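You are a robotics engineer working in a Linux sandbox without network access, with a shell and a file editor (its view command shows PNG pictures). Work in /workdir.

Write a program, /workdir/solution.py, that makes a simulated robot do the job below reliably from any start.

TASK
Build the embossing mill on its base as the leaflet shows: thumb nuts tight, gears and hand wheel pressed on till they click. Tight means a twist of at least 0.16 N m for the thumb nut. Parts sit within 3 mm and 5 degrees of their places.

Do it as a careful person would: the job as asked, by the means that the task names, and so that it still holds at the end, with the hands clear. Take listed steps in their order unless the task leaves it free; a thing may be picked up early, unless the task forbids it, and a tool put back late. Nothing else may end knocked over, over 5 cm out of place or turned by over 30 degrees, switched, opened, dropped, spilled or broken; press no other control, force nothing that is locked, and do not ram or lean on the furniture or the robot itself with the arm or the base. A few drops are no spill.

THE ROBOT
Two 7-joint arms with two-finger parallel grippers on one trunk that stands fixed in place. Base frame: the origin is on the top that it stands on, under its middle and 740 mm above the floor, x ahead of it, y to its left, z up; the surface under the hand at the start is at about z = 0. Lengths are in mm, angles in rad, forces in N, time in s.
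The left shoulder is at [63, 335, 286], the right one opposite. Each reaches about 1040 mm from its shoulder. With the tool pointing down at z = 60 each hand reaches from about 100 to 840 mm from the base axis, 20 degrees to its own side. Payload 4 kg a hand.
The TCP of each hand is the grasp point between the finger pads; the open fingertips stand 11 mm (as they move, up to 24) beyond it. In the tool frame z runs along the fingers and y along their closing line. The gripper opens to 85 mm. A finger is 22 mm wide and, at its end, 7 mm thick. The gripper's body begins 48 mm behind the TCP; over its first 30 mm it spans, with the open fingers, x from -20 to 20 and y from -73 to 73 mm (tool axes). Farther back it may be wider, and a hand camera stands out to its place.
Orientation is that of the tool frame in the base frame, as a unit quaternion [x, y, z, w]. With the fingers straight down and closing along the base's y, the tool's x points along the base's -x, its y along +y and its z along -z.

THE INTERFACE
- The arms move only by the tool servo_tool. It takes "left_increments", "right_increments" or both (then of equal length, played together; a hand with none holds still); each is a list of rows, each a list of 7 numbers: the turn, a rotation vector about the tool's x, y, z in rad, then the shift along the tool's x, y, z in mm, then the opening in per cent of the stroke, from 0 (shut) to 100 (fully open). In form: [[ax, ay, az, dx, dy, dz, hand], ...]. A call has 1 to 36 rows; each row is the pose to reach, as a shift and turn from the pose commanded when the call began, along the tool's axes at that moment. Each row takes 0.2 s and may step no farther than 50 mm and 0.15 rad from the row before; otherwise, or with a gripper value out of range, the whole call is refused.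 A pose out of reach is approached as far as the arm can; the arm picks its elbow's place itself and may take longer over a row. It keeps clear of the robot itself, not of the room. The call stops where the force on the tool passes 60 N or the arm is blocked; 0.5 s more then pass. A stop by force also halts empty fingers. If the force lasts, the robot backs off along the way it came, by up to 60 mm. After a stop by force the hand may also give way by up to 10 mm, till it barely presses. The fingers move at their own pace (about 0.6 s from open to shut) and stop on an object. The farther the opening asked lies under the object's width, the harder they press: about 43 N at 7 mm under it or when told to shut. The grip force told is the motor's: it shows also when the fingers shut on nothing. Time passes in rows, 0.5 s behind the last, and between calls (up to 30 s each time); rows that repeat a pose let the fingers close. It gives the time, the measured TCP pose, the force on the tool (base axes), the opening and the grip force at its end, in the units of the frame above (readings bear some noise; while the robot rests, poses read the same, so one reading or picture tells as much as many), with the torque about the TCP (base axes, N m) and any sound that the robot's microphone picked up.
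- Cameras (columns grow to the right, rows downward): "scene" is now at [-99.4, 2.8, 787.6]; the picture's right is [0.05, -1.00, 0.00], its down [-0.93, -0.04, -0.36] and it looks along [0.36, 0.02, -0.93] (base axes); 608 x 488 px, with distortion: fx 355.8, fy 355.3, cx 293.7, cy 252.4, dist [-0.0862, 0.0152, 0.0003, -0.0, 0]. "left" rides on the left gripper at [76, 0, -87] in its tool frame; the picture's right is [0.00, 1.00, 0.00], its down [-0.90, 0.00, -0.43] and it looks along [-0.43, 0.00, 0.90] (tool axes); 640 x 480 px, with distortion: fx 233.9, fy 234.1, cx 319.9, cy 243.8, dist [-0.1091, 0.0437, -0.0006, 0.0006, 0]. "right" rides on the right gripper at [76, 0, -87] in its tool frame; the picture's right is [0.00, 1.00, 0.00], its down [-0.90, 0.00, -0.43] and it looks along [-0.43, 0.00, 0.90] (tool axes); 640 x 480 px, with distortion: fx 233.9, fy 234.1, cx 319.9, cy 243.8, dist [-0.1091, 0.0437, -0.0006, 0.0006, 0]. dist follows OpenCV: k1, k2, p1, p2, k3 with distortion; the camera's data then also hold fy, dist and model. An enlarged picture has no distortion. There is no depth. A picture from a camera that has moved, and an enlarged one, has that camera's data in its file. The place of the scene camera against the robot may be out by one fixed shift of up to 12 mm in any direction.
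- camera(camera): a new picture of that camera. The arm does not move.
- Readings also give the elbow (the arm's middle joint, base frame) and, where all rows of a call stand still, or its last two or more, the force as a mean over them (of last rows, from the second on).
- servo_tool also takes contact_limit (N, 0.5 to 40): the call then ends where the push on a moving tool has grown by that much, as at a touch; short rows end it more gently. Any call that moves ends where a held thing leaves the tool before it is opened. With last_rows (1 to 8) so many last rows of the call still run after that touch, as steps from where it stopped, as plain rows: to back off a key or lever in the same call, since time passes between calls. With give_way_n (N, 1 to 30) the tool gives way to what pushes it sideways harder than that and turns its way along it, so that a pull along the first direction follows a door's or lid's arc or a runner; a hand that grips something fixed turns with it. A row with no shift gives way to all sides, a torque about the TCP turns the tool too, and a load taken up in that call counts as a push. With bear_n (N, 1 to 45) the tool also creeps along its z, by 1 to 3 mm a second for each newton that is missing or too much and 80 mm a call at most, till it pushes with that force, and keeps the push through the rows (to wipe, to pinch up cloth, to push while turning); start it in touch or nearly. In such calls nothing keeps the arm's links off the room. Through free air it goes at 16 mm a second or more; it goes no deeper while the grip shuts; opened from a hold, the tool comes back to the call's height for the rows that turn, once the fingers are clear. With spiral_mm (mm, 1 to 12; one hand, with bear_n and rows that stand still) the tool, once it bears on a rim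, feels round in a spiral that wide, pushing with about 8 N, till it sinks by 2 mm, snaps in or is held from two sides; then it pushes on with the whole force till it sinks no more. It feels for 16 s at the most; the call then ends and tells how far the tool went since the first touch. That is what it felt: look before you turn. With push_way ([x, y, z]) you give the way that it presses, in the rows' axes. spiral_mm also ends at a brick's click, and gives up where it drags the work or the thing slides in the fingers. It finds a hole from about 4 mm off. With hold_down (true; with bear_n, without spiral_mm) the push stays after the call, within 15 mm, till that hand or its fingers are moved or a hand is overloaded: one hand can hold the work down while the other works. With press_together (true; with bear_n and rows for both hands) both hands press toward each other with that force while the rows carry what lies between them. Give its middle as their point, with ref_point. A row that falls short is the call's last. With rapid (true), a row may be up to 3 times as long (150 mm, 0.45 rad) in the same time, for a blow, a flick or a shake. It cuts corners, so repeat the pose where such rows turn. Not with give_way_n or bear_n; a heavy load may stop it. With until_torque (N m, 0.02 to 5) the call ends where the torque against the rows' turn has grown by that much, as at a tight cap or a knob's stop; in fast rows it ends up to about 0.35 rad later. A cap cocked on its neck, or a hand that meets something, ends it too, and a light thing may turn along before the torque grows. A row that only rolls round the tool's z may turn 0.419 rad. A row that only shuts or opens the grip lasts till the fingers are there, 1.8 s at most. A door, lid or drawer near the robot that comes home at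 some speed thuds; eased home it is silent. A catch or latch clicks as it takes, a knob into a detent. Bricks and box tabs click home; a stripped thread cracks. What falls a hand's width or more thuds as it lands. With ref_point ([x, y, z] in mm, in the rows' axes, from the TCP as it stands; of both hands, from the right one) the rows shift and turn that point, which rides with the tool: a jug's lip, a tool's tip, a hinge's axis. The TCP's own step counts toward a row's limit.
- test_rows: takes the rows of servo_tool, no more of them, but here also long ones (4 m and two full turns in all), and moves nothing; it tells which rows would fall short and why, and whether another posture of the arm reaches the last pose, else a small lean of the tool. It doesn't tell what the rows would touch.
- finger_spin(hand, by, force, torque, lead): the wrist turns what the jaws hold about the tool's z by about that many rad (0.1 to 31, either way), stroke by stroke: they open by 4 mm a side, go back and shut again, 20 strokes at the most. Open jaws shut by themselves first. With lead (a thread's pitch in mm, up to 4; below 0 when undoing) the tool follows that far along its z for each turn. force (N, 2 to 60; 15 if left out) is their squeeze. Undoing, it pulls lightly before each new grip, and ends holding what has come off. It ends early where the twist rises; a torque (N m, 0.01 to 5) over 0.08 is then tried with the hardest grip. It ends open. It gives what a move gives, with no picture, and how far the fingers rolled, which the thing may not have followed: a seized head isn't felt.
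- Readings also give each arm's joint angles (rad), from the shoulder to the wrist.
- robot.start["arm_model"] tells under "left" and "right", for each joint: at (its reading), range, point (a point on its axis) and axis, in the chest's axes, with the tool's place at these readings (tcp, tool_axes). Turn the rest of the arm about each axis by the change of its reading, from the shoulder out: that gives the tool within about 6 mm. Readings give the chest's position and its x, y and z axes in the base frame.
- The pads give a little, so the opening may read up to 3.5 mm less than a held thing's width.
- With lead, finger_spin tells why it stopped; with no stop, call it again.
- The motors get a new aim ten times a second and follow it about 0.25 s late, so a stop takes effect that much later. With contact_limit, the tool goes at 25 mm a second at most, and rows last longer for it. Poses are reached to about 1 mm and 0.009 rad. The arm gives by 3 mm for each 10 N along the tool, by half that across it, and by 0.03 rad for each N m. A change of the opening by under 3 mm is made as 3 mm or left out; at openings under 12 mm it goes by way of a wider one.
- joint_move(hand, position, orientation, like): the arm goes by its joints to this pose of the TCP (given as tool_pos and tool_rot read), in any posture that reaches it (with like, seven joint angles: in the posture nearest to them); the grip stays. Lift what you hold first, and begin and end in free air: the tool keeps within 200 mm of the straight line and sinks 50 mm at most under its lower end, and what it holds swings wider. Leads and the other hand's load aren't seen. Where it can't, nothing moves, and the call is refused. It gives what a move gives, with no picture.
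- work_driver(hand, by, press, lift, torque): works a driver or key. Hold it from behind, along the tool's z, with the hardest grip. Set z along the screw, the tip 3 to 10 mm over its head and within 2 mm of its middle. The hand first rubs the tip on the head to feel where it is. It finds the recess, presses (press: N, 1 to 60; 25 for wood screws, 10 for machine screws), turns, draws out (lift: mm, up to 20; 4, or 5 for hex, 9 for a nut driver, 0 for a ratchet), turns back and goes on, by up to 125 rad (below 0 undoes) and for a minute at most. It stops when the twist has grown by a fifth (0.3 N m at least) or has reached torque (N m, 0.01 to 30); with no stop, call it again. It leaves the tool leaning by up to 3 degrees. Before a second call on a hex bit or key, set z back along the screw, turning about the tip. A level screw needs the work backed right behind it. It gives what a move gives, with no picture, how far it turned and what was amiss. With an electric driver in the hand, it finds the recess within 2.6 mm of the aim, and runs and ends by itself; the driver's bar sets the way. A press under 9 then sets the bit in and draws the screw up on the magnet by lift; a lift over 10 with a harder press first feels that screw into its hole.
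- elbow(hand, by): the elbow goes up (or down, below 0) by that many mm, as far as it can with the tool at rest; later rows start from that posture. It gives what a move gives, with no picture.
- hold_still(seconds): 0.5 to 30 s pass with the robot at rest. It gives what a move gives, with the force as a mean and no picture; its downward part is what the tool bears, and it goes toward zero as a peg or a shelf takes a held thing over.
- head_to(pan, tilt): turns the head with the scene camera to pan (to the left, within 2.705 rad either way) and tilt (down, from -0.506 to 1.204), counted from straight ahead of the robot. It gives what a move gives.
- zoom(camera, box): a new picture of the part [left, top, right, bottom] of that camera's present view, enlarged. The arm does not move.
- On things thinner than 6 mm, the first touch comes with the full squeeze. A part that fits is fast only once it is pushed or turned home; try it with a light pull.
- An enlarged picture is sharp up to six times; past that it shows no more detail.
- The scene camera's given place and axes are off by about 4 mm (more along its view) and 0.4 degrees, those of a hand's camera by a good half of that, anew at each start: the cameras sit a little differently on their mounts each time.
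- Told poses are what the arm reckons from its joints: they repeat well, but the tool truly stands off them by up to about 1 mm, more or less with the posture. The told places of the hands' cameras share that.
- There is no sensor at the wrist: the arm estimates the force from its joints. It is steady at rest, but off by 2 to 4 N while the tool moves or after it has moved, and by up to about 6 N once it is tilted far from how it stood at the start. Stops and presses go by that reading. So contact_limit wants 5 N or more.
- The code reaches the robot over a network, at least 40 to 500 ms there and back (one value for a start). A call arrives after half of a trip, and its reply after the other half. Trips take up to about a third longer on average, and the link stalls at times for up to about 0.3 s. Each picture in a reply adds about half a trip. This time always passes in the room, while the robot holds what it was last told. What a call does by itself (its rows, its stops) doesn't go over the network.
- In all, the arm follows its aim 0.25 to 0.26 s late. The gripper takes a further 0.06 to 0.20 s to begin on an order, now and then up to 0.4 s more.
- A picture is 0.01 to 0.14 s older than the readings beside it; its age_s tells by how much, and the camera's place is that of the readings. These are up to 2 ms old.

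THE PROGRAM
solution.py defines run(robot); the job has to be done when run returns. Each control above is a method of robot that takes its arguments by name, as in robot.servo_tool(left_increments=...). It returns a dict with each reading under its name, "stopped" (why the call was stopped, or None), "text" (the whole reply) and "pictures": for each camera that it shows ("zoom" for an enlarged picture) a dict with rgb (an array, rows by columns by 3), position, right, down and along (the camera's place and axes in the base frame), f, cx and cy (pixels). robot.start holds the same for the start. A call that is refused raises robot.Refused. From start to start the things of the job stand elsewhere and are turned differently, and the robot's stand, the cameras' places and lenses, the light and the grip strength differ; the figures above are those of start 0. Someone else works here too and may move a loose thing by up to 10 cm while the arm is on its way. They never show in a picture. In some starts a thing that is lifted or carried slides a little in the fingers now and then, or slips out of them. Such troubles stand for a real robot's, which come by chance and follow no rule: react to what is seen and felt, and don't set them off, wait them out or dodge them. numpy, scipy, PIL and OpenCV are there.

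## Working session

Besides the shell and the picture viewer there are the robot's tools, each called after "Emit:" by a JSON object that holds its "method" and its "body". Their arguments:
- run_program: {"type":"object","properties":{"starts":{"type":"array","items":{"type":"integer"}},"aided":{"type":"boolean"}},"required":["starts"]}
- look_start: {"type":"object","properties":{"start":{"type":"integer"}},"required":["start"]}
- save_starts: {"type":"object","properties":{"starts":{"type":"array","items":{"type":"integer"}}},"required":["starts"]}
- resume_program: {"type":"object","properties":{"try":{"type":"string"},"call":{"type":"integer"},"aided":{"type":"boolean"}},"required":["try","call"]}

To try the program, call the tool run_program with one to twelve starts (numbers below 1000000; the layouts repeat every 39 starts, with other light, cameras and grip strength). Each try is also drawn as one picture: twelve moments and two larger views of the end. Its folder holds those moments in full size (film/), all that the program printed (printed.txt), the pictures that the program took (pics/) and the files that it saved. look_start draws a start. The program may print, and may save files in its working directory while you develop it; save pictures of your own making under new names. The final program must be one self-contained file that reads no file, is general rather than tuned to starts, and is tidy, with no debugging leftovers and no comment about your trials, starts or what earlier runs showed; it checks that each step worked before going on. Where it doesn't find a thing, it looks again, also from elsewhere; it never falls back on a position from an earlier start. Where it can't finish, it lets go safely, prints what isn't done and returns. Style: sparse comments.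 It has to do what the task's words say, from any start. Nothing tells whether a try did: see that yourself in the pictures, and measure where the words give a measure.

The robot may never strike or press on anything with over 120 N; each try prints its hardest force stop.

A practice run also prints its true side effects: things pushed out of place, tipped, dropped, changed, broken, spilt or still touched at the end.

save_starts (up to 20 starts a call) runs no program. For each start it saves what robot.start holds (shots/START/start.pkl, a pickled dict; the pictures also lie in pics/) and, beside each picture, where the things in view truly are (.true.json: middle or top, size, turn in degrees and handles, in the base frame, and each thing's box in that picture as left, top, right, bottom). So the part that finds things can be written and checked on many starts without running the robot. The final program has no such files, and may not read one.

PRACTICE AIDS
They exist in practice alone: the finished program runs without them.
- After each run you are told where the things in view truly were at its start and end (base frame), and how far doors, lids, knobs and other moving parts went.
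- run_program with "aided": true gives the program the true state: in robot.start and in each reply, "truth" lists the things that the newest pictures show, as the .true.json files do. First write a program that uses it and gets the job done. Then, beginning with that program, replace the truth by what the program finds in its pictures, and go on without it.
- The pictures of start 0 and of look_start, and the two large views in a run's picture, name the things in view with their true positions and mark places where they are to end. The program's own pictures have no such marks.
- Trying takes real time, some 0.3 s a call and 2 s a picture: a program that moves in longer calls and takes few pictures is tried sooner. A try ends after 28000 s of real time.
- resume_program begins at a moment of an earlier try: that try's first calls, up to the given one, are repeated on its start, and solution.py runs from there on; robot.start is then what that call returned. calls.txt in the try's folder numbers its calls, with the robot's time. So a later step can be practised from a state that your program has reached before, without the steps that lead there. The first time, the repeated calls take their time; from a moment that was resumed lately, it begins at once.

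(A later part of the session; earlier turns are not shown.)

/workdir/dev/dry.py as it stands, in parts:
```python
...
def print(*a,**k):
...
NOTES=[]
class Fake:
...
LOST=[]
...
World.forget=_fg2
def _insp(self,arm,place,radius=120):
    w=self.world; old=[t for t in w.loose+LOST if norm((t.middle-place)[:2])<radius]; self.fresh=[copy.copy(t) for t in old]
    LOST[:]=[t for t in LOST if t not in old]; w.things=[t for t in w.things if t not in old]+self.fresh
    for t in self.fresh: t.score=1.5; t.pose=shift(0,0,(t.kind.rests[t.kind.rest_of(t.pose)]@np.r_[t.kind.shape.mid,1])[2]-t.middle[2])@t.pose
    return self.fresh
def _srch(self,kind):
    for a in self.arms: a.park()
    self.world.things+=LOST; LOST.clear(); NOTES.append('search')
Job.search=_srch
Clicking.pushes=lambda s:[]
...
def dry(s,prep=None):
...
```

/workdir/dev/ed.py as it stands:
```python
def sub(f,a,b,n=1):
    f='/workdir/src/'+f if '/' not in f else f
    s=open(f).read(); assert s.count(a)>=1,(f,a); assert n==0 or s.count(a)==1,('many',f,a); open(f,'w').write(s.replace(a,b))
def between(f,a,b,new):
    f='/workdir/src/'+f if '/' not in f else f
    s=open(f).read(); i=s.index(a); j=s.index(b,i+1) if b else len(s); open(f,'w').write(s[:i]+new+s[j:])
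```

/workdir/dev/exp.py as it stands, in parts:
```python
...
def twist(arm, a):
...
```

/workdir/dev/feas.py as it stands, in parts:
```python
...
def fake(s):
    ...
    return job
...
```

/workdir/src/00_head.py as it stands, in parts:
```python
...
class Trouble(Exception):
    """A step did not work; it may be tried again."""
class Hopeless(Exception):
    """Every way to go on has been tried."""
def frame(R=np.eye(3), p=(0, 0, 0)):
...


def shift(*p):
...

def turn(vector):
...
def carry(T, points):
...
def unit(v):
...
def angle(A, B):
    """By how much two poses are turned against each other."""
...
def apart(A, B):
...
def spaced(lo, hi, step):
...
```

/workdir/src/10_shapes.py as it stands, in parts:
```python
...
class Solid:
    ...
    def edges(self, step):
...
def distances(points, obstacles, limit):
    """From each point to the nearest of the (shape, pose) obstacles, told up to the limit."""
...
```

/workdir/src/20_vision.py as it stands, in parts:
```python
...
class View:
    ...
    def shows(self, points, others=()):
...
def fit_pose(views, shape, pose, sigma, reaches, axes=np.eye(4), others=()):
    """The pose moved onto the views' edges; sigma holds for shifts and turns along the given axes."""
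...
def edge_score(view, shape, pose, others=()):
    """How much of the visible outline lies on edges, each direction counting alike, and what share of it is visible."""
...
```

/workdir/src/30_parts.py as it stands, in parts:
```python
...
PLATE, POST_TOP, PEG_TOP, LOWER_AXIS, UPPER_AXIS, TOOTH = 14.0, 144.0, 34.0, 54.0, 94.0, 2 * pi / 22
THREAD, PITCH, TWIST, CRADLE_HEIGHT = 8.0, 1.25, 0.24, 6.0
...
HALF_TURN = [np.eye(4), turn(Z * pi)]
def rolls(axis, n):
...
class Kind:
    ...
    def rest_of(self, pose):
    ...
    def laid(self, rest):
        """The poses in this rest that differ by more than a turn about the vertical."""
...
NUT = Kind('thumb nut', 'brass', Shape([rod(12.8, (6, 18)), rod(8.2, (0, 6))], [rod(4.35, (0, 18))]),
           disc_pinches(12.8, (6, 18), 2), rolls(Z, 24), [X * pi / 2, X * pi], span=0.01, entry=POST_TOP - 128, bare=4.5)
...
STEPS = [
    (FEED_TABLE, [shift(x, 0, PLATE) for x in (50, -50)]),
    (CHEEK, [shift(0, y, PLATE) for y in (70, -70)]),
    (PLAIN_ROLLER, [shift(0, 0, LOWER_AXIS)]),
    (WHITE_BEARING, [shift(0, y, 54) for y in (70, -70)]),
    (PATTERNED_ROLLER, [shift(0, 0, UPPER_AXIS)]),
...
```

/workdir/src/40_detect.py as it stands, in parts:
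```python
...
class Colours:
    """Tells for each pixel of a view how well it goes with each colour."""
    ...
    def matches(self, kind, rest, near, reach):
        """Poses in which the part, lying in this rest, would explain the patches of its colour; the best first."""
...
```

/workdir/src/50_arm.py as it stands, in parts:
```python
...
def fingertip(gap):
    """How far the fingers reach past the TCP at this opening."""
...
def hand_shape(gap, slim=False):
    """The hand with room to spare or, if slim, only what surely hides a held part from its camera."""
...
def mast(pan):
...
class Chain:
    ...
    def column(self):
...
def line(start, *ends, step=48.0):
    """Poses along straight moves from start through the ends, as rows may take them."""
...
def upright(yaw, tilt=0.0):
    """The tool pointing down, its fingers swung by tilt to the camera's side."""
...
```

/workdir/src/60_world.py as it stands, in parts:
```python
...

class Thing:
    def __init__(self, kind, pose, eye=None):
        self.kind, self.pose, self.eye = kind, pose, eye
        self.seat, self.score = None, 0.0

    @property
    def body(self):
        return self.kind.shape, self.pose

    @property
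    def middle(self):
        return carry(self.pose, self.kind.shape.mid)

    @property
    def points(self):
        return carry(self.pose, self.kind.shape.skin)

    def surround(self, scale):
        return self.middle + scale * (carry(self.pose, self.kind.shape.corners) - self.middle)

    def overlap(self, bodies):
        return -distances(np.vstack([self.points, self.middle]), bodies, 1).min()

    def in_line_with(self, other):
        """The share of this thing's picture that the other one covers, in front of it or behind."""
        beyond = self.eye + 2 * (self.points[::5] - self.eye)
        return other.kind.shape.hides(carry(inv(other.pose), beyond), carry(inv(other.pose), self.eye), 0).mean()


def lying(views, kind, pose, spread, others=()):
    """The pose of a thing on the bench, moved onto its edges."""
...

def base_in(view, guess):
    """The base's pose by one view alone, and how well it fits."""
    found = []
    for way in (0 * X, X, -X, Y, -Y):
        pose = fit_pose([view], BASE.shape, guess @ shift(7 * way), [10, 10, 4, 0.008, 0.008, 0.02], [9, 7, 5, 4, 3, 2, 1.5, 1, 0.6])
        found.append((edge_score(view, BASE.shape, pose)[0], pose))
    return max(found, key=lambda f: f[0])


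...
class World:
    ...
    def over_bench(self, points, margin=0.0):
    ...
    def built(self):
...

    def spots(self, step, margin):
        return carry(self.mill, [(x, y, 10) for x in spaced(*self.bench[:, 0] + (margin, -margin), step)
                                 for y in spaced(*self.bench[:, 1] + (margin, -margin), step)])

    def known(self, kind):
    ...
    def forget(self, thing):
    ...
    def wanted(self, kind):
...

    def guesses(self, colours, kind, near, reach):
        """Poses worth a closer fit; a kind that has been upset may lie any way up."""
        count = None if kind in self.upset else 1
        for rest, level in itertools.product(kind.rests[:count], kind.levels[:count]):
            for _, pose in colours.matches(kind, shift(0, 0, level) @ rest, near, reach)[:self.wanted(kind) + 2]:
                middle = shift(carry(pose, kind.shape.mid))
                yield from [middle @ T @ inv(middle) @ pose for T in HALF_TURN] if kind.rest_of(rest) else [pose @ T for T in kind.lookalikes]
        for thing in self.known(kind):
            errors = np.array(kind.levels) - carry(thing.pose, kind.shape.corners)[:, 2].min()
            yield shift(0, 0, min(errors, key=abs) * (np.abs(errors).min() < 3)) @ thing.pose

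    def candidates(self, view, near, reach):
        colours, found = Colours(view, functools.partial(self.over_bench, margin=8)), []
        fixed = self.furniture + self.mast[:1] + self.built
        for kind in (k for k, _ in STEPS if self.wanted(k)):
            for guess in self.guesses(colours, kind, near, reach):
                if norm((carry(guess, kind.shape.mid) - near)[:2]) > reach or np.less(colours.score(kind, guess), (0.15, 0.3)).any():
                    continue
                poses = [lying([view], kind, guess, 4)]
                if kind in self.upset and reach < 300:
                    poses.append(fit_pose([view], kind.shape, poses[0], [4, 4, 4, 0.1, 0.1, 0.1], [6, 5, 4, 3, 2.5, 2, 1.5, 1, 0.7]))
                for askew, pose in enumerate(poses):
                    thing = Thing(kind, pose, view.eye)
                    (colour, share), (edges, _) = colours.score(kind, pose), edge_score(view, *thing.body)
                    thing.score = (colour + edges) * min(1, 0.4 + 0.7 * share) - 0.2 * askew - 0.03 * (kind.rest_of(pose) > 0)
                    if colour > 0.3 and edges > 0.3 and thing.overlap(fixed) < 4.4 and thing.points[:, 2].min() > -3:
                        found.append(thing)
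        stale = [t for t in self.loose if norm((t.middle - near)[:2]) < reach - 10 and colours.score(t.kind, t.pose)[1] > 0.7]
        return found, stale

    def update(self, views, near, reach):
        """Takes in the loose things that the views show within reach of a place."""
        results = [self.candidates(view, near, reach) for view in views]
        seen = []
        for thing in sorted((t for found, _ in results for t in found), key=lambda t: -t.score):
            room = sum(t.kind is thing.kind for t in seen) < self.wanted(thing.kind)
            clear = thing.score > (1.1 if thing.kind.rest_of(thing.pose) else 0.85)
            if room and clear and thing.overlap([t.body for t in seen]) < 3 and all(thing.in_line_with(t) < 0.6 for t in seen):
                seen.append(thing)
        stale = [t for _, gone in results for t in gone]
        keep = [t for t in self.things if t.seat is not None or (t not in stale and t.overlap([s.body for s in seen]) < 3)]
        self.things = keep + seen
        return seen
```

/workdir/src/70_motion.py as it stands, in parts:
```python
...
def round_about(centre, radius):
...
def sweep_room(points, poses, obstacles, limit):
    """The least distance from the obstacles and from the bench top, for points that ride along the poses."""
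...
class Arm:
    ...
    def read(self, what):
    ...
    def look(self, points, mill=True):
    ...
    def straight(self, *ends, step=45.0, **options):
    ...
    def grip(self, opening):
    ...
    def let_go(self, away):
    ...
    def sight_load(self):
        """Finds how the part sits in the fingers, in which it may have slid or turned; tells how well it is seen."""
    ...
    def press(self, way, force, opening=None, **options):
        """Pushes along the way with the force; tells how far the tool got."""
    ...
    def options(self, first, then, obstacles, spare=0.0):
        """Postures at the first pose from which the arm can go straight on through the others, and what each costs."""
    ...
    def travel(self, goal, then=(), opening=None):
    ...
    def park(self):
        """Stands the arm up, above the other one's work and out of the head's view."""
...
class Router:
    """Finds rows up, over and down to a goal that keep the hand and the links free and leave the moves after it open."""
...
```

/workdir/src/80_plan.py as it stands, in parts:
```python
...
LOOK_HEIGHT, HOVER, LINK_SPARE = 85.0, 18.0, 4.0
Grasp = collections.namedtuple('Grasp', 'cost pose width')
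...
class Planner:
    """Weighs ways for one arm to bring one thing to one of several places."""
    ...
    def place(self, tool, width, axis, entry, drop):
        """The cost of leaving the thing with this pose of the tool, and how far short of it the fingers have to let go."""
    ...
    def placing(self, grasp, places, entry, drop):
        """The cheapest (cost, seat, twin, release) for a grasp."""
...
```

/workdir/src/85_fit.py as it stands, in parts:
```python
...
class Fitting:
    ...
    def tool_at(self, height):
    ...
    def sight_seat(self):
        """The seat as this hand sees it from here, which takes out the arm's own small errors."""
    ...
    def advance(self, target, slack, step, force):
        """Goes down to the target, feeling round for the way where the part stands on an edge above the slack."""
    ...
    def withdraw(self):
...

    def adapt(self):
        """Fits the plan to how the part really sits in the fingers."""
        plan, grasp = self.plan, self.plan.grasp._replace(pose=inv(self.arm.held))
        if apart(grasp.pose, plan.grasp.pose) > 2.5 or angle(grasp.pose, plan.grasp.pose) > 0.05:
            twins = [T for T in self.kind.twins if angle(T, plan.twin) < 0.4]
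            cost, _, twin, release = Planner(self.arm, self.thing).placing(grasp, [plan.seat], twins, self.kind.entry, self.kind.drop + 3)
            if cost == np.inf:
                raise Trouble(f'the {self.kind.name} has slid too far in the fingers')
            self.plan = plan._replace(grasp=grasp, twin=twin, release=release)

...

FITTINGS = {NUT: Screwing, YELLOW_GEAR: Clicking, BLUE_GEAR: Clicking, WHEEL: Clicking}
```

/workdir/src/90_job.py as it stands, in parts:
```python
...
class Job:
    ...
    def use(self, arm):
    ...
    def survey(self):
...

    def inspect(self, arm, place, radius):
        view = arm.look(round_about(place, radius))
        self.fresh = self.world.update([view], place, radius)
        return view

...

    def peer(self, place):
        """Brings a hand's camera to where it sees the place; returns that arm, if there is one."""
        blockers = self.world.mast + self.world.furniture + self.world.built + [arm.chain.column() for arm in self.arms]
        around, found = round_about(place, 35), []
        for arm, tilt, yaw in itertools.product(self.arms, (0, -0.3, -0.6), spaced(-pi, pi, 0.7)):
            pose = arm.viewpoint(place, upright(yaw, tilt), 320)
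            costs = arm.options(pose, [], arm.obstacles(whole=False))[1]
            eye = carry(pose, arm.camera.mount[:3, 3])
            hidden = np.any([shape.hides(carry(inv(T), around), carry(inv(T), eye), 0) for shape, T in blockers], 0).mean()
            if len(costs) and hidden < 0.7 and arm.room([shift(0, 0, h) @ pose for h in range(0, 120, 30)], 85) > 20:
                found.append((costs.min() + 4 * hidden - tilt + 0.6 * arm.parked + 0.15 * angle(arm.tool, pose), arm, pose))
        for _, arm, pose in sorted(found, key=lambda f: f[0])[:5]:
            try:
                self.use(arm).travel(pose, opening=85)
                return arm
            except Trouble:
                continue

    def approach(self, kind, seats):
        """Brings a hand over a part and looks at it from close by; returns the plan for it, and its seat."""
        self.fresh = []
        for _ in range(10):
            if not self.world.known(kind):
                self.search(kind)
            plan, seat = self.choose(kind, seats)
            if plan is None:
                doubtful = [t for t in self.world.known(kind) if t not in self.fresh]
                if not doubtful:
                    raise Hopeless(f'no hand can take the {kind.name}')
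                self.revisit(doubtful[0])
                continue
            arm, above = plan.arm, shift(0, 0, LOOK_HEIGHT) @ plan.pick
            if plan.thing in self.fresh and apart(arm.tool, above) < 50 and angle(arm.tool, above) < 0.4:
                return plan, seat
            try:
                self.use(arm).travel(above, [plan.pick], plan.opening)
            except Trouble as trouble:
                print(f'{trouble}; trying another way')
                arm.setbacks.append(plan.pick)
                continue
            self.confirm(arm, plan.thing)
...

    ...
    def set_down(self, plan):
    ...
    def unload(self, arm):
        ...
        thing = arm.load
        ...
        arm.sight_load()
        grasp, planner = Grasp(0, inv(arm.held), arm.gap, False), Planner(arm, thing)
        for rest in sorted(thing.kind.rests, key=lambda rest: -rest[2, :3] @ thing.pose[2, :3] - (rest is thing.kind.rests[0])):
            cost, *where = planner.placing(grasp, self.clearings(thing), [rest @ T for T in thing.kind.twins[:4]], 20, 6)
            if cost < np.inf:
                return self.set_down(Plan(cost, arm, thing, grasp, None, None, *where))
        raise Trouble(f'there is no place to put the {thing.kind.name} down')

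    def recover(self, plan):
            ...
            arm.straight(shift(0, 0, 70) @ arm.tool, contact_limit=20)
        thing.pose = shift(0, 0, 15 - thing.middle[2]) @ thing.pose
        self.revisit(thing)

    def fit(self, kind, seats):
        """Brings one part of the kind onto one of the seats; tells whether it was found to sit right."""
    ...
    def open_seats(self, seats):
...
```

```bash
cd /workdir && cat > /tmp/e2.py <<'EOF'
exec(open('/workdir/dev/ed.py').read())
f='85_fit.py'
between(f,"    def adapt(self):","FITTINGS =",'''    def landed(self):
        """Whether a part that has left the fingers over its seat has slid on by itself."""
        if self.height < self.kind.entry - 6:
            return True
        score, offset = self.offset() if apart(self.arm.tool, self.tool_at(self.kind.entry)) < 40 else (0, None)
        return score > 0.55 and norm(offset[:2, 3]) < 4

    def adapt(self):
        """Fits the plan to how the part really sits in the fingers."""
        plan, grasp, drop = self.plan, self.plan.grasp._replace(pose=inv(self.arm.held)), self.kind.drop + 3
        if apart(grasp.pose, plan.grasp.pose) > 2.5 or angle(grasp.pose, plan.grasp.pose) > 0.05:
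            planner, twins = Planner(self.arm, self.thing), [T for T in self.kind.twins if angle(T, plan.twin) < 0.4]
            cost, _, twin, release = planner.placing(grasp, planner.places(grasp, [plan.seat], twins, drop), self.kind.entry, drop)
            if cost == np.inf:
                raise Trouble(f'the {self.kind.name} has slid too far in the fingers')
            self.plan = plan._replace(grasp=grasp, twin=twin, release=release)

    def insert(self):
        arm, kind = self.arm, self.kind
        self.adapt()
        arm.travel(self.tool_at(kind.entry + HOVER), [self.tool_at(self.plan.release)])
        for _ in range(3):
            arm.sight_load()
            self.adapt()
            self.sight_seat()
            arm.straight(self.tool_at(kind.entry + HOVER), self.tool_at(kind.entry + 5), settle=1)
            if self.enter():
                return
            arm.straight(shift(self.withdraw()) @ arm.tool, settle=1)
        raise Trouble(f'the {kind.name} does not go onto its seat')

    def pushes(self):
        """Openings and tool poses that bring the fingertips near the middle of the part's face, as the tool is turned and otherwise."""
        arm, shape = self.arm, self.kind.shape
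        face = shape.solids[0].hi[2] if self.kind.round else shape.box.hi[2]
        others = [self.place @ turn(Z * roll) @ turn(Y * (pi + tilt)) for roll in spaced(0, 2 * pi, 0.4) for tilt in (0, 0.4, -0.4, 0.75, -0.75)]
        for T in [arm.tool] + sorted((T for T in others if T[2, 2] < 0.05), key=lambda T: angle(T, arm.tool) + T[:3, 2] @ self.axis):
            turned, found, obstacles = frame(T[:3, :3]), [], arm.obstacles()
            for gap, x, y in itertools.product((16, 24, 0), (0, 3, -3, 6, -6), (0, 3, -3, 6, -6)):
                tips = carry(turned, [(side, 0, fingertip(gap)) for side in (-11, 11)])
                leading = np.average(tips, 0, np.exp(-tips @ self.axis))
                aside = np.cross(self.axis, np.cross(carry(turned, (x, y, 0)), self.axis))
                pose = shift(carry(self.place, (face + 3.5) * Z) - leading + aside) @ turned
                room = min(sweep_room(hand_shape(gap).skin, [shift(self.axis * h) @ pose for h in (0, 6, 12, 20, 28)], obstacles, 5))
                if room > 1:
                    found.append((np.hypot(x, y) / 3 + 3 * max(2.2 - room, 0) + 0.02 * abs(gap - 16), gap, pose))
            for _, gap, pose in sorted(found, key=lambda f: f[0])[:4:2]:
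                clear = shift(self.axis * (max(shape.box.hi[2], self.kind.entry) - 6)) @ pose
                if angle(T, arm.tool) < 0.05 or len(arm.options(clear, [pose], obstacles)[0]):
                    yield gap, clear, pose

    def push(self, gap, clear, pose):
        arm = self.arm

        def back():
            return shift(self.axis * max((clear - arm.tool)[:3, 3] @ self.axis, 0)) @ arm.tool

        if angle(arm.tool, pose) < 0.05:
            arm.straight(back(), clear)
            arm.grip(gap)
        else:
            arm.travel(clear, [pose], gap)
        arm.straight(shift(self.axis * -2) @ pose, step=5, contact_limit=7)
        self.bear()
        arm.straight(back(), settle=1)

    def bear(self):
        self.arm.press(-self.axis, 10)

    def home(self):
        score, offset = self.offset()
        return score < 0.55 or offset[2, 3] < 3.5

    def finish(self):
        self.arm.let_go(self.withdraw())
        if self.home():
            return True
        for push in itertools.islice(self.pushes(), 4):
            try:
                self.push(*push)
            except Trouble as trouble:
                print(f'{trouble}; trying another way')
            if self.home():
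                return True
        return False

    def run(self):
        try:
            self.insert()
        except Slipped:
            if not self.landed():
                raise
        self.thing.seat = self.seat
        self.thing.pose = self.world.mill @ self.seat @ self.plan.twin
        self.arm.load = None
        return self.finish()


class Screwing(Fitting):
    def enter(self):
        """A nut that is on its post stops where the thread begins."""
        return self.advance(1.5, THREAD + 3, 3, 6) and self.height > THREAD / 2

    @property
    def square(self):
        """Whether the fingers hold the nut so that they can spin it."""
        grasp = inv(self.arm.held)
        tips = carry(grasp, fingertip(self.arm.gap) * Z)
        return self.arm.gap > self.plan.grasp.width - 4 and grasp[2, 2] < -0.9993 and norm(tips[:2]) < 3 and 3 < tips[2] < 11

    def take_square(self):
        self.arm.let_go(self.withdraw())
        width, found = self.plan.grasp.width, []
        grasp = Grasp(0, shift(0, 0, NUT.bare + fingertip(width)) @ upright(0), width)
        for arm in (self.arm, self.arm.other):
            planner = Planner(arm, self.thing)
            cost, _, twin, _ = planner.placing(grasp, planner.places(grasp, [self.plan.seat], NUT.twins, 0), NUT.entry, 0)
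            found.append((cost + 2 * arm.parked, arm, twin))
        cost, arm, twin = min(found, key=lambda f: f[0])
        if cost == np.inf:
            raise Trouble('no hand can spin the nut')
        self.arm, self.plan, arm.held = arm, self.plan._replace(grasp=grasp, twin=twin), inv(grasp.pose)
        arm.other.park()
        arm.travel(self.tool_at(NUT.entry + HOVER), [self.tool_at(0)], width + 12)
        self.sight_seat()
        arm.straight(self.tool_at(NUT.entry + HOVER), self.tool_at(THREAD), contact_limit=9)
        arm.grip(width - 11)

    def spin(self, by):
        """Turns the nut on; tells whether it met the twist."""
        reply = self.arm.link('finger_spin', hand=self.arm.side, by=by, lead=PITCH, torque=TWIST)
        self.arm.opening = self.arm.gap
        return 'twist' in str(reply['stopped'])

    def finish(self):
        if not self.square:
            self.take_square()
        self.arm.press(-self.axis, 5)
        tight = any(self.spin(4 * pi) and self.spin(pi / 2) for _ in range(7))
        self.arm.straight(shift(self.withdraw()) @ self.arm.tool, settle=1)
        return self.home() and tight


class Clicking(Fitting):
    """The grip only slides the part on; the fingertips then push on its face till it clicks."""

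    def __init__(self, plan, seat):
        super().__init__(plan, seat)
        self.clicks = self.arm.link.clicks

    def enter(self):
        return self.advance(0, 5, 4, 8)

    def home(self):
        return self.arm.link.clicks > self.clicks

    def bear(self):
        for force in (24, 35, 45):
            if not self.home():
                self.arm.press(-self.axis, force)
        if not self.home():
            self.arm.straight(shift(self.axis * -3) @ self.arm.tool, step=0.5, settle=2, contact_limit=10)


''')
f='80_plan.py'
open('/workdir/src/80_plan.py','a').write('''
    def sweeps(self, way, length):
        """(cost, start, end) for the shut fingertips to come down behind the thing and push it along the way."""
        points, middle = self.thing.points, self.thing.middle
        tight = min(distances(points, self.solid, 3).min(), 0) - 1
        if distances(points + np.arange(10, length + 1, 10)[:, None, None] * way, self.solid, 3).min() < tight:
            return
        rear = ((points - middle) @ way)[np.abs((points - middle) @ np.cross(Z, way)) < 16].min()
        for standoff, roll, tilt in itertools.product((16, 26), rolls(Z, 4), (0, 0.5, -0.5)):
            tips = (middle + (rear - standoff) * way) * (1, 1, 0) + Z * (max(points[:, 2].min(), 0) + 3 + 11 * abs(tilt))
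            start = shift(tips) @ roll @ upright(np.arctan2(way[1], way[0]), tilt) @ shift(0, 0, -fingertip(0))
            end = shift(way * (length + standoff - 10)) @ start
            down, up = ([shift(0, 0, h) @ T for h in (0, 10, 22, 36, 55, 80, 110)] for T in (start, end))
            if self.room(down, 0, [self.thing.body]) > 1.5 and self.room(line(start, end, step=10) + up, 0) > 1.5:
                costs = self.arm.options(shift(0, 0, LOOK_HEIGHT) @ start, [start, end], self.obstacles, LINK_SPARE)[1]
                yield from ((cost + abs(tilt) + self.arm.parked, self.arm, start, end) for cost in np.sort(costs)[:1])
''')
sub(f,'"""(cost, start, end) for','"""(cost, arm, start, end) for')
f='90_job.py'
between(f,"    def inspect(self","    def peer(",'''    def inspect(self, arm, place, radius, stray=None):
        view = arm.look(round_about(place, radius))
        self.fresh = self.world.update([view], place, radius, stray)
        return view

    def confirm(self, arm, thing):
        """Looks for a thing from where the hand is: at its place, then round about and lying otherwise, then leaning or perched."""
        def well_seen():
            return sum(t.score > 1.15 for t in self.world.known(thing.kind) if t is not thing)

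        before = well_seen()
        self.inspect(arm, thing.middle, 120)
        for stray in (None, thing.kind)[:1 + (thing.kind in self.world.upset)]:
            if well_seen() <= before:
                self.world.upset.add(thing.kind)
                self.inspect(arm, thing.middle, 230, stray)
        self.world.forget(thing)

    def revisit(self, thing):
        arm = self.peer(thing.middle)
        self.world.forget(thing)
        if arm:
            self.confirm(arm, thing)

    def cheapest(self, things, *target):
        best = None
        for thorough in (False, True):
            for arm, thing in itertools.product(sorted(self.arms, key=lambda a: a.parked), sorted(things, key=lambda t: t not in self.fresh)):
                # Parts close to the mill go first, since they get harder to reach as it grows.
                aside = np.clip(distances(thing.points, self.world.built[:1], 50).min(), 10, 50) / 25
                extra = 0.6 * arm.parked + 1.2 * (arm.parked or thing not in self.fresh) + 2 * max(1.3 - thing.score, 0) + aside
                plan = Planner(arm, thing, thorough).plan(*target, bound=best.cost - extra if best else np.inf)
                best = plan._replace(cost=plan.cost + extra) if plan else best
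            if best:
                return best

    def seating(self, things, seats):
        kind = things[0].kind
        return self.cheapest(things, [self.world.mill @ seat for seat in seats], kind.twins, kind.entry, kind.drop)

    def laying(self, thing, rest, places):
        return self.cheapest([thing], places, thing.kind.laid(rest), 20, 0)

    def discomfort(self, spots, thing):
        """How ill places on the bench suit the hands for taking the thing from there."""
        obstacles = self.world.obstacles(thing) + [arm.chain.column() for arm in self.arms]
        low, high = (distances(spots * (1, 1, 0) + z * Z, obstacles, 250) - thing.kind.shape.radius for z in (10, 100))
        near, far = np.sort([norm(spots[:, :2] - arm.chain.shoulder[:2], axis=1) for arm in self.arms], 0)
        cost = np.maximum(70 - low, 0) / 10 + np.maximum(150 - high, 0) / 40 + np.maximum(np.abs(near - 420) - 100, 0) / 25
        return cost + np.clip(far - 560, 0, 150) / 300 + 100 * ~self.world.over_bench(spots, 90)

    def clearings(self, thing):
        """Two open places on the bench, handy for the arms, as frames turned all round."""
        spots = np.array([(x, y, 0) for x in range(150, 600, 25) for y in range(-500, 501, 25)], float)
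        way = norm((spots - thing.middle)[:, :2], axis=1)
        cost = self.discomfort(spots, thing) + way / 400 + (way < 40)
        first = spots[cost.argmin()]
        second = spots[np.argmin(cost + 100 * (norm(spots - first, axis=1) < 150))]
        return [shift(spot) @ T for spot in (first, second) for T in rolls(Z, 8)]

    def leads_on(self, plan, seats):
        """Whether the thing, laid as planned, could be brought to a seat or turned nearer to upright."""
        thing, pose = plan.thing, plan.thing.pose
        thing.pose = plan.seat @ plan.twin
        rest = thing.kind.rest_of(thing.pose)
        onward = self.seating([thing], seats) or (rest and self.laying(thing, min(rest - 1, 1), self.clearings(thing)))
        thing.pose = pose
        return bool(onward)

    def regrasp(self, thing, seats):
        now = thing.kind.rest_of(thing.pose)
        for rest in sorted({0, min(now, 1), now}):
            places = self.clearings(thing)
            while len(places) > 10 and (plan := self.laying(thing, rest, places)):
                if self.leads_on(plan, seats):
                    return plan
                places = [place for place in places if place is not plan.seat]

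    def choose(self, kind, seats):
        """A plan that brings a part of this kind to one of the seats or, failing that, to a better place on the bench."""
        things = sorted(self.world.known(kind), key=lambda t: t not in self.fresh)
        plan = self.seating(things, seats)
        if plan:
            return plan, min(seats, key=lambda s: norm(self.world.mill @ s - plan.seat))
        return next(filter(None, (self.regrasp(thing, seats) for thing in things)), None), None

    def shove(self, thing):
        """Pushes a thing that no hand can take to a more open place."""
        moves = np.array([length * T[:3, 0] for length in (40, 80, 120) for T in rolls(Z, 16)])
        planners = [Planner(arm, thing) for arm in self.arms]
        for move in moves[np.argsort(self.discomfort(thing.middle + moves, thing) + norm(moves, axis=1) / 200)]:
            sweeps = [sweep for planner in planners for sweep in planner.sweeps(unit(move), norm(move))]
            for _, arm, start, end in sorted(sweeps, key=lambda s: s[0])[:2]:
                try:
                    self.use(arm).travel(shift(0, 0, LOOK_HEIGHT) @ start, [start, end], 0)
                except Trouble:
                    continue
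                if arm.straight(start, contact_limit=9):
                    arm.straight(end, contact_limit=15)
                    thing.pose = shift((arm.tool - start)[:3, 3]) @ thing.pose
                arm.straight(*[shift(h * Z - 4 * unit(move)) @ arm.tool for h in (1, LOOK_HEIGHT)])
                self.world.upset.add(thing.kind)
                return self.revisit(thing)
        raise Hopeless(f'no hand can take the {thing.kind.name}')

    def search(self, kind, count=1):
        """Looks for a missing part from the head, then with the hands: first where the head cannot see, then everywhere."""
        world, stray = self.world, kind if kind in self.world.upset else None
        world.upset.add(kind)
        for arm in self.arms:
            arm.park()
        spots = world.spots(35, 30)
        spots = spots[distances(spots, world.furniture + world.mast + [a.chain.column() for a in self.arms] + world.built[:1], 20) > 15]
        shown = np.any([view.shows(spots) for view in self.survey()], 0)
        if stray and len(world.known(kind)) < count and (arm := self.peer(carry(world.mill, POST_TOP * Z))):
            self.inspect(arm, carry(world.mill, 60 * Z), 180, stray)
        near = norm(spots[:, None] - spots, axis=2)
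        for unseen in ((near[~shown] < 45).any(0), np.ones(len(spots), bool)):
            while unseen.any() and len(world.known(kind)) < count:
                worth = (near[:, unseen] < 130).sum(1) * unseen * np.exp(-(norm(spots - world.mill[:3, 3], axis=1) / 400) ** 2)
                best = worth.argmax()
                arm = self.peer(spots[best])
                if arm:
                    unseen &= ~(self.inspect(arm, spots[best], 230, stray).shows(spots) & (near[best] < 170))
                unseen &= near[best] > 60
        if not world.known(kind):
            raise Hopeless(f'no {kind.name} is to be found')

''')
sub(f,'''                if not doubtful:
                    raise Hopeless(f'no hand can take the {kind.name}')
                self.revisit(doubtful[0])
''','''                self.revisit(doubtful[0]) if doubtful else self.shove(self.world.known(kind)[0])
''')
sub(f,'''                doubtful = [t for t in self.world.known(kind) if t not in self.fresh]
                self.revisit(doubtful[0]) if doubtful else self.shove(self.world.known(kind)[0])
''','''                thing = min(self.world.known(kind), key=lambda t: t not in self.fresh)
                (self.shove if thing in self.fresh else self.revisit)(thing)
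''')
between(f,"        grasp, planner = Grasp(0","            if cost < np.inf:",'''        kind, grasp, planner = thing.kind, Grasp(0, inv(arm.held), arm.gap), Planner(arm, thing)
        for rest in sorted(range(len(kind.rests)), key=lambda i: (i > 0, i != kind.rest_of(thing.pose))):
            cost, *where = planner.placing(grasp, planner.places(grasp, self.clearings(thing), kind.laid(rest), 6), 20, 6)
''')
sub(f,"there is no place to put the {thing.kind.name} down","there is no place to put the {kind.name} down")
sub(f,'''        thing.pose = shift(0, 0, 15 - thing.middle[2]) @ thing.pose
        self.revisit(thing)
''','''        count = len([t for t in self.world.known(thing.kind) if t is not thing]) + 1
        thing.pose = shift(0, 0, 15 - thing.middle[2]) @ thing.pose
        self.revisit(thing)
        if len(self.world.known(thing.kind)) < count:
            self.search(thing.kind, count)
''')
f='60_world.py'
between(f,"    def guesses(self","        stale = [t for t in self.loose if norm",'''    def guesses(self, colours, kind, near, reach, levels):
        """Poses worth a closer fit; a kind that has been upset may lie any way up."""
        for rest, level in itertools.product(kind.rests if kind in self.upset else kind.rests[:1], levels):
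            for _, pose in colours.matches(kind, shift(0, 0, level) @ rest, near, reach)[:self.wanted(kind) + 2]:
                middle = shift(carry(pose, kind.shape.mid))
                yield from [middle @ T @ inv(middle) @ pose for T in HALF_TURN] if kind.rest_of(rest) else [pose @ T for T in kind.lookalikes]
        for thing in self.known(kind):
            errors = np.array(kind.levels) - carry(thing.pose, kind.shape.corners)[:, 2].min()
            yield shift(0, 0, min(errors, key=abs) * (np.abs(errors).min() < 3)) @ thing.pose

    def borne(self, thing):
        """Whether the thing rests on the bench as it can, or else on something that is known."""
        lowest = thing.points[:, 2].min()
        level = max((rest @ T)[2, :3] @ thing.pose[2, :3] for rest in thing.kind.rests for T in thing.kind.twins) > 0.98
        others = [t.body for t in self.loose if t.kind is not thing.kind or norm(t.middle - thing.middle) > 15]
        return lowest > -3 and (level and lowest < thing.kind.levels[0] + 5 or distances(thing.points, self.fixed + others, 6).min() < 5)

    def candidates(self, view, near, reach, stray):
        colours, found = Colours(view, functools.partial(self.over_bench, margin=8)), []
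        for kind in (k for k, _ in STEPS if self.wanted(k)):
            levels = (kind.levels if kind in self.upset else kind.levels[:1]) + PERCHES * (kind is stray)
            for guess in self.guesses(colours, kind, near, reach, levels):
                if norm((carry(guess, kind.shape.mid) - near)[:2]) > reach or np.less(colours.score(kind, guess), (0.15, 0.3)).any():
                    continue
                poses = [lying([view], kind, guess, 4)]
                if kind in self.upset and reach < 300:
                    poses += [leaning(view, kind, poses[0], way) for way in LEANS[:None if kind is stray else 1]]
                for i, pose in enumerate(poses):
                    thing = Thing(kind, pose, view.eye)
                    (colour, share), (edges, _) = colours.score(kind, pose), edge_score(view, *thing.body)
                    unusual = 0.2 * (i > 0 or thing.points[:, 2].min() > 9) + 0.03 * (kind.rest_of(pose) > 0)
                    thing.score = (colour + edges) * min(1, 0.4 + 0.7 * share) - unusual
                    if colour > 0.3 and edges > 0.3 and thing.overlap(self.fixed) < 4.4 and self.borne(thing):
                        found.append(thing)
''')
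sub(f,"    def spots(self, step",'''    @property
    def fixed(self):
        return self.furniture + self.mast[:1] + self.built

    def spots(self, step''')
sub(f,"    def update(self, views, near, reach):\n        \"\"\"Takes in the loose things that the views show within reach of a place.\"\"\"\n        results = [self.candidates(view, near, reach) for view in views]",
"    def update(self, views, near, reach, stray=None):\n        \"\"\"Takes in the loose things that the views show within reach of a place; the stray kind may lean or perch.\"\"\"\n        results = [self.candidates(view, near, reach, stray) for view in views]")
sub(f,"def base_in(view",'''def leaning(view, kind, pose, way):
    """The pose, first leant about the part's own level axes, moved freely onto its edges."""
    x = unit(max(pose[:3, :3].T * (1, 1, 0), key=lambda axis: norm(axis) * (1 + np.abs(axis @ pose[:3, :3]) @ kind.shape.box.half)))
    middle = shift(carry(pose, kind.shape.mid))
    start = middle @ turn(way[0] * x + way[1] * np.cross(Z, x)) @ inv(middle) @ pose
    return fit_pose([view], kind.shape, start, [4, 4, 6, 0.12, 0.12, 0.1], [6, 5, 4, 3, 2.5, 2, 1.5, 1, 0.7])


def base_in(view''')
sub(f,"class Thing:",'''PERCHES, LEANS = (14, 30, 52, 75, 100, 128), [(0, 0), (0.45, 0), (-0.45, 0), (0, 0.4), (0, -0.4)]


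class Thing:''')
EOF
python3 /tmp/e2.py && sed -i 's/^Clicking.pushes=.*/Fitting.home=lambda s:True; Clicking.home=lambda s:(FINDPUSH(s),True)[1]/; s/def _insp(self,arm,place,radius=120):/def _insp(self,arm,place,radius=120,stray=None):/; s/def _srch(self,kind):/def _srch(self,kind,count=1):/' dev/dry.py && sed -i 's/^Job.search=_srch/Job.search=_srch\ndef FINDPUSH(s):\n    p=next(s.pushes(),None)\n    if p is None: NOTES.append("NOPUSH")\n    elif angle(p[2],s.arm.tool)>0.05: NOTES.append("otherpush"); s.arm.travel(p[1],[p[2]],p[0])/' dev/dry.py && export OMP_NUM_THREADS=1 && (timeout 550 python3 dev/dry.py 30 2 4 > /tmp/d1.txt 2>&1 & timeout 550 python3 dev/dry.py 0 10 17 > /tmp/d2.txt 2>&1; wait; cat /tmp/d1.txt /tmp/d2.txt)
```

```text
30 506s 1860sim c4 c4 feed:r feed:l side:r side:l+(20s) plai:lr21 whit:l whit:rt10 patt:r blac:rr10 blac:lt20r10(12s) pres:l pres:l top:r **thumb nut [ 253. -314.] the thumb nut could not be fitted**[thumb nut does not go onto its seat,thumb nut does not go onto its seat,thumb nut does not go onto its seat,thumb nut does not go onto its seat,thumb nut does not go onto its seat,thumb nut does not go onto its seat,thumb nut does not go onto its seat,thumb nut does not go onto its seat,thumb nut does not go onto its seat,thumb nut does not go onto its seat,thumb nut does not go onto its seat,thumb nut does not go onto its seat,thumb nut does not go onto its seat,thumb nut does not go onto its seat,thumb nut does not go onto its seat,thumb nut does not go onto its seat](102s) **thumb nut [ 268. -121.] the thumb nut could not be fitted**[thumb nut does not go onto its seat,thumb nut does not go onto its seat,thumb nut does not go onto its seat,thumb nut does not go onto its seat,thumb nut does not go onto its seat,thumb nut does not go onto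 its seat,thumb nut does not go onto its seat,thumb nut does not go onto its seat,thumb nut does not go onto its seat,thumb nut does not go onto its seat,thumb nut does not go onto its seat,thumb nut does not go onto its seat,thumb nut does not go onto its seat,thumb nut does not go onto its seat,thumb nut does not go onto its seat,thumb nut does not go onto its seat](154s) **thumb nut [ 268. -121.] the thumb nut could not be fitted**[thumb nut does not go onto its seat,thumb nut does not go onto its seat,thumb nut does not go onto its seat,thumb nut does not go onto its seat,thumb nut does not go onto its seat,thumb nut does not go onto its seat,thumb nut does not go onto its seat,thumb nut does not go onto its seat,thumb nut does not go onto its seat,thumb nut does not go onto its seat,thumb nut does not go onto its seat,thumb nut does not go onto its seat,thumb nut does not go onto its seat,thumb nut does not go onto its seat,thumb nut does not go onto its seat,thumb nut does not go onto its seat](124s) **thumb nut [ 269. -261.] no hand can take the thumb nut**(55s) yell:rt90 blue:rt73(10s) hand:rt73
```

```bash
cd /workdir && cat > /tmp/e3.py <<'EOF'
exec(open('/workdir/dev/ed.py').read())
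between('60_world.py',"    x = unit(max(pose[:3, :3].T","    middle = shift(carry(pose, kind.shape.mid))\n    start",'''    axes = pose[:3, :3].T * (1, 1, 0)
    x = unit(axes[np.argmax(norm(axes, axis=1) * kind.shape.box.half)])
''')
sub('60_world.py',"first leant about the part's own level axes, moved","first leant about the part's long and short level axes, moved")
EOF
python3 /tmp/e3.py; echo 'Screwing.enter=lambda s:s.advance(7,11,3,6)' > dev/dry_patch.py; export OMP_NUM_THREADS=1; (timeout 560 python3 dev/dry.py 30 2 4 11 > /tmp/d1.txt 2>&1 & timeout 560 python3 dev/dry.py 0 10 17 1 > /tmp/d2.txt 2>&1; wait; cat /tmp/d1.txt /tmp/d2.txt)
```

```text
30 97s 480sim c4 c4 feed:r feed:l side:r side:l+(23s) plai:lr21 whit:l whit:rt10 patt:r blac:rr10 blac:lt20r10(14s) pres:l pres:l top:r thum:r thum:rt37(9s) thum:rt10 thum:rt20 yell:rt90 blue:rt73 hand:rt73
2 74s 433sim c4 c4 feed:r feed:rt10 side:r side:l plai:lr21(11s) whit:r whit:r patt:r blac:rr10 blac:rt10r12 pres:r pres:r top:r thum:rt45(9s) thum:r thum:r thum:rt10 yell:rt80[otherpush] blue:rt61(13s) hand:rt73
4 53s 427sim c4 c4 feed:r feed:r side:r side:l plai:lr21 whit:l whit:r patt:r blac:lr10 blac:lt29r11 pres:l pres:rt20 top:r thum:r thum:r thum:r thum:r yell:rt90 blue:rt80 hand:rt65(10s)
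11 78s 414sim c4 c4 feed:l feed:lt10 side:l side:l plai:lr18(10s) whit:l whit:r patt:r blac:rr10 blac:lt20r11 pres:l pres:l top:l thum:l thum:l(10s) thum:l thum:lt20(9s) yell:rt81(9s) blue:rt71 hand:rt54
0 84s 466sim c4 c4 feed:r feed:rt10r1 side:r side:r+(10s) plai:rr21(11s) whit:l whit:l(10s) patt:l blac:rr10 blac:lt10r12 pres:lt10 pres:r top:r thum:l(8s) thum:l thum:lt10 thum:r yell:rt90 blue:rt81(9s) hand:rt73
10 66s 464sim c4 c4 feed:l feed:l side:l side:l plai:lr18(14s) whit:r whit:lt10 patt:l blac:lr10 blac:rr10 pres:l pres:lt29 top:l thum:l thum:lt10 thum:lt10 thum:lt20 yell:rt81(11s) blue:rt71(8s) hand:rt71
17 72s 446sim c4 c4 feed:l feed:l side:r side:lt45r8(9s) plai:lr21 whit:l whit:lt29r1 patt:l blac:lr10 blac:lr10 pres:r pres:rt10 top:r thum:r thum:r thum:rt10 thum:rt45[right arm has no free way,right arm has no free way](16s) yell:rt80 blue:rt80 hand:rt80
1 53s 430sim c4 c4 feed:l feed:l side:l side:l plai:lr18(8s) whit:l whit:l patt:l blac:lr10 blac:r pres:rt10 pres:lt29 top:l thum:lt10 thum:lt20 thum:l thum:l yell:lt45 blue:rt72(8s) hand:rt62
```

```bash
cd /workdir && wc -l src/*.py | tail -1 && grep -n "def leaning" -A8 src/60_world.py && grep -n "def shove" -A3 src/90_job.py && cat dev/dry_patch.py && pgrep -af "dry.py" ; cp -r src bak/src_ctx5a
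```

```text
  1994 total
43:def leaning(view, kind, pose, way):
44-    """The pose, first leant about the part's long and short level axes, moved freely onto its edges."""
45-    axes = pose[:3, :3].T * (1, 1, 0)
46-    x = unit(axes[np.argmax(norm(axes, axis=1) * kind.shape.box.half)])
47-    middle = shift(carry(pose, kind.shape.mid))
48-    start = middle @ turn(way[0] * x + way[1] * np.cross(Z, x)) @ inv(middle) @ pose
49-    return fit_pose([view], kind.shape, start, [4, 4, 6, 0.12, 0.12, 0.1], [6, 5, 4, 3, 2.5, 2, 1.5, 1, 0.7])
50-
51-
161:    def shove(self, thing):
162-        """Pushes a thing that no hand can take to a more open place."""
163-        moves = np.array([length * T[:3, 0] for length in (40, 80, 120) for T in rolls(Z, 16)])
164-        planners = [Planner(arm, thing) for arm in self.arms]
Screwing.enter=lambda s:s.advance(7,11,3,6)
```

```bash
cd /workdir && cat > dev/ups.py <<'EOF'
# planner stress: one part lies anywhere, any way up.  dev/ups.py SEED0 SEED1 [kindname]
exec(open('/workdir/dev/dry.py').read().split("if __name__=='__main__':\n    for s in [int")[0])
ORDER=[(k,s) for k,S in STEPS for s in S]
def case(seed,only=None):
    rng=np.random.default_rng(seed); s=int(rng.integers(39)); LOST.clear(); NOTES.clear(); job=fake(s); w=job.world; f=job.link.robot=Fake(job)
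    idx=[i for i,(k,_) in enumerate(ORDER) if only in (None,k.name.split()[0])]; n=idx[rng.integers(len(idx))]
    for t in w.things: t.score=1.3
    for k,seat in ORDER[:n]:
        t=w.known(k)[0]; t.seat=seat; t.pose=w.mill@seat
    kind=ORDER[n][0]; th=w.known(kind)[0]; home=th.middle
    for t in w.known(kind)[1:]: t.kind=copy.copy(kind)
    rest=int(rng.integers(len(kind.rests))); L=kind.laid(rest)
    while True:
        c=home+rng.uniform(0,1)*(w.mill[:3,3]-home)+rng.normal(0,[30,80,160][rng.integers(3)],3)
        th.pose=shift(*c[:2],0)@turn(Z*rng.uniform(0,7))@L[rng.integers(len(L))]
        if w.over_bench(th.points,5).all() and th.overlap(w.obstacles(th)+[a.chain.column() for a in job.arms])<-0.5: break
    for a in job.arms: a.parked=False
    for a in job.arms: a.park()
    return job,kind,th,rest,s,n
if __name__=='__main__':
  A=[a for a in sys.argv[1:] if a[0]!='-']
  for seed in range(int(A[0]),int(A[1])):
    job,kind,th,rest,s,n=case(seed,A[2] if len(A)>2 else None); w=job.world; ev=[]; t0=time.time()
    job.set_down=lambda p:(ev.append(f'R{p.thing.kind.rest_of(p.seat@p.twin)}'),Job.set_down(job,p))
    job.shove=lambda t:(ev.append('S'),Job.shove(job,t))
    head=f'{seed} L{s} {n+1}:{kind.name[:7]} r{rest} at{th.middle[:2].round()} mill{distances(th.points,w.built[:1],300).min():.0f} sh{min(norm((th.middle-a.chain.shoulder)[:2]) for a in job.arms):.0f}'
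    try: job.fit(kind,job.open_seats([S for k,S in STEPS if k is kind][0])); r='ok'
    except (Trouble,Hopeless) as e: r=f'**{e}**'
    print(head,r,' '.join(ev),collections.Counter(NOTES+job.link.robot.notes).most_common(3) or '',f'{time.time()-t0:.0f}s',flush=True)
EOF
export OMP_NUM_THREADS=1; (timeout 570 python3 dev/ups.py 0 100 > /tmp/d1.txt 2>&1 & timeout 570 python3 dev/ups.py 100 200 > /tmp/d2.txt 2>&1; wait; cat /tmp/d1.txt /tmp/d2.txt | cut -c1-220)
```

```text
0 L33 13:top bri r0 at[351. -76.] mill67 sh386 ok   1s
1 L18 11:pressur r2 at[167. 255.] mill300 sh130 ok R1  5s
2 L32 6:white b r0 at[362. 263.] mill144 sh309 ok   1s
3 L31 2:feed ta r0 at[397. 262.] mill203 sh344 ok   1s
4 L28 19:blue ge r1 at[352. -33.] mill31 sh417 ok   44s
5 L26 17:thumb n r0 at[351. 176.] mill19 sh329 ok   3s
6 L17 11:pressur r1 at[283. 301.] mill192 sh225 ok   3s
7 L36 13:top bri r0 at[ 447. -111.] mill28 sh445 ok   1s
8 L28 7:white b r0 at[277. 255.] mill9 sh230 ok   2s
9 L16 18:yellow  r1 at[ 298. -644.] mill300 sh394 ok R1  62s
10 L30 20:hand wh r0 at[ 234. -319.] mill6 sh174 ok   13s
11 L5 3:side ch r3 at[121. 101.] mill53 sh237 ok R1 R0  16s
12 L23 6:white b r2 at[605. 531.] mill300 sh581 ok R1  8s
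13 L34 18:yellow  r1 at[320.  78.] mill52 sh362 ok   28s
14 L5 17:thumb n r1 at[  46. -203.] mill132 sh127 ok R1 [('left arm has no free way', 6)] 108s
15 L36 14:thumb n r2 at[ 86. -24.] mill120 sh307 ok R1  22s
16 L21 12:pressur r2 at[410. 305.] mill300 sh350 ok R1  6s
17 L28 17:thumb n r0 at[223. -81.] mill84 sh297 ok   1s
18 L34 8:pattern r0 at[173. 236.] mill203 sh147 ok   2s
19 L22 9:black b r1 at[317. 217.] mill2 sh280 ok R1  9s
20 L34 6:white b r0 at[207. 202.] mill168 sh195 ok   1s
21 L11 16:thumb n r1 at[400.  21.] mill9 sh459 ok   5s
22 L30 8:pattern r0 at[ 501. -191.] mill87 sh462 ok   1s
23 L1 14:thumb n r1 at[ 72. -88.] mill163 sh242 ok   12s
24 L14 7:white b r2 at[290. 244.] mill5 sh245 ok R1  7s
25 L19 4:side ch r3 at[236.  96.] mill5 sh293 ok R1 R0  15s
26 L33 10:black b r2 at[309. 424.] mill126 sh266 ok R1 R1 [('right arm has no free way', 3)] 44s
27 L0 14:thumb n r0 at[ 454. -365.] mill181 sh395 ok   2s
28 L25 18:yellow  r0 at[ 420. -396.] mill300 sh366 ok   10s
29 L36 2:feed ta r2 at[456. 309.] mill169 sh397 ok R1 R0  29s
30 L4 5:plain r r0 at[442. -12.] mill47 sh497 ok   7s
31 L21 19:blue ge r0 at[ 481. -726.] mill300 sh578 ok   7s
32 L34 4:side ch r3 at[410.  99.] mill81 sh420 ok R1 R0  17s
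33 L34 9:black b r1 at[209. 197.] mill179 sh200 ok   2s
34 L2 1:feed ta r0 at[528.  95.] mill183 sh524 ok   1s
35 L4 7:white b r2 at[362. 153.] mill28 sh350 ok R1  8s
36 L14 4:side ch r1 at[191. 250.] mill30 sh154 ok   10s
37 L6 15:thumb n r1 at[ 506. -316.] mill121 sh447 ok   3s
38 L9 10:black b r1 at[329.  43.] mill26 sh394 ok   7s
39 L38 11:pressur r0 at[457. 460.] mill178 sh417 ok   2s
40 L21 15:thumb n r0 at[ 426. -366.] mill82 sh368 ok   2s
100 L29 17:thumb n r0 at[ 328. -288.] mill291 sh271 ok   2s
101 L12 19:blue ge r1 at[447. 277.] mill84 sh390 ok   159s
102 L17 4:side ch r2 at[466. 161.] mill84 sh440 ok R1 R0  17s
103 L21 7:white b r0 at[280.  77.] mill134 sh335 ok   1s
104 L27 17:thumb n r1 at[ 370. -351.] mill253 sh311 ok   2s
105 L10 13:top bri r0 at[ 375. -161.] mill86 sh357 ok   1s
106 L21 20:hand wh r1 at[ 498. -557.] mill283 sh493 ok   11s
107 L4 13:top bri r0 at[ 219. -251.] mill83 sh177 ok   1s
108 L0 18:yellow  r1 at[ 442. -396.] mill190 sh388 ok   24s
109 L21 11:pressur r0 at[280.  36.] mill92 sh367 ok   1s
110 L23 19:blue ge r1 at[ 288. -202.] mill102 sh262 ok   127s
111 L18 4:side ch r2 at[324. 128.] mill200 sh332 ok R1  11s
112 L7 3:side ch r3 at[512.  37.] mill146 sh539 ok R1 R0  15s
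113 L11 2:feed ta r3 at[525. 416.] mill205 sh473 ok R1 R0  30s
114 L6 15:thumb n r2 at[ 419. -277.] mill29 sh363 ok R1  21s
115 L24 15:thumb n r0 at[248. -96.] mill99 sh300 ok   2s
116 L9 4:side ch r2 at[  24. -103.] mill155 sh230 ok R1 R0  24s
117 L5 18:yellow  r0 at[ 371. -178.] mill39 sh346 ok   13s
118 L15 19:blue ge r1 at[   2. -415.] mill237 sh103 ok   11s
```

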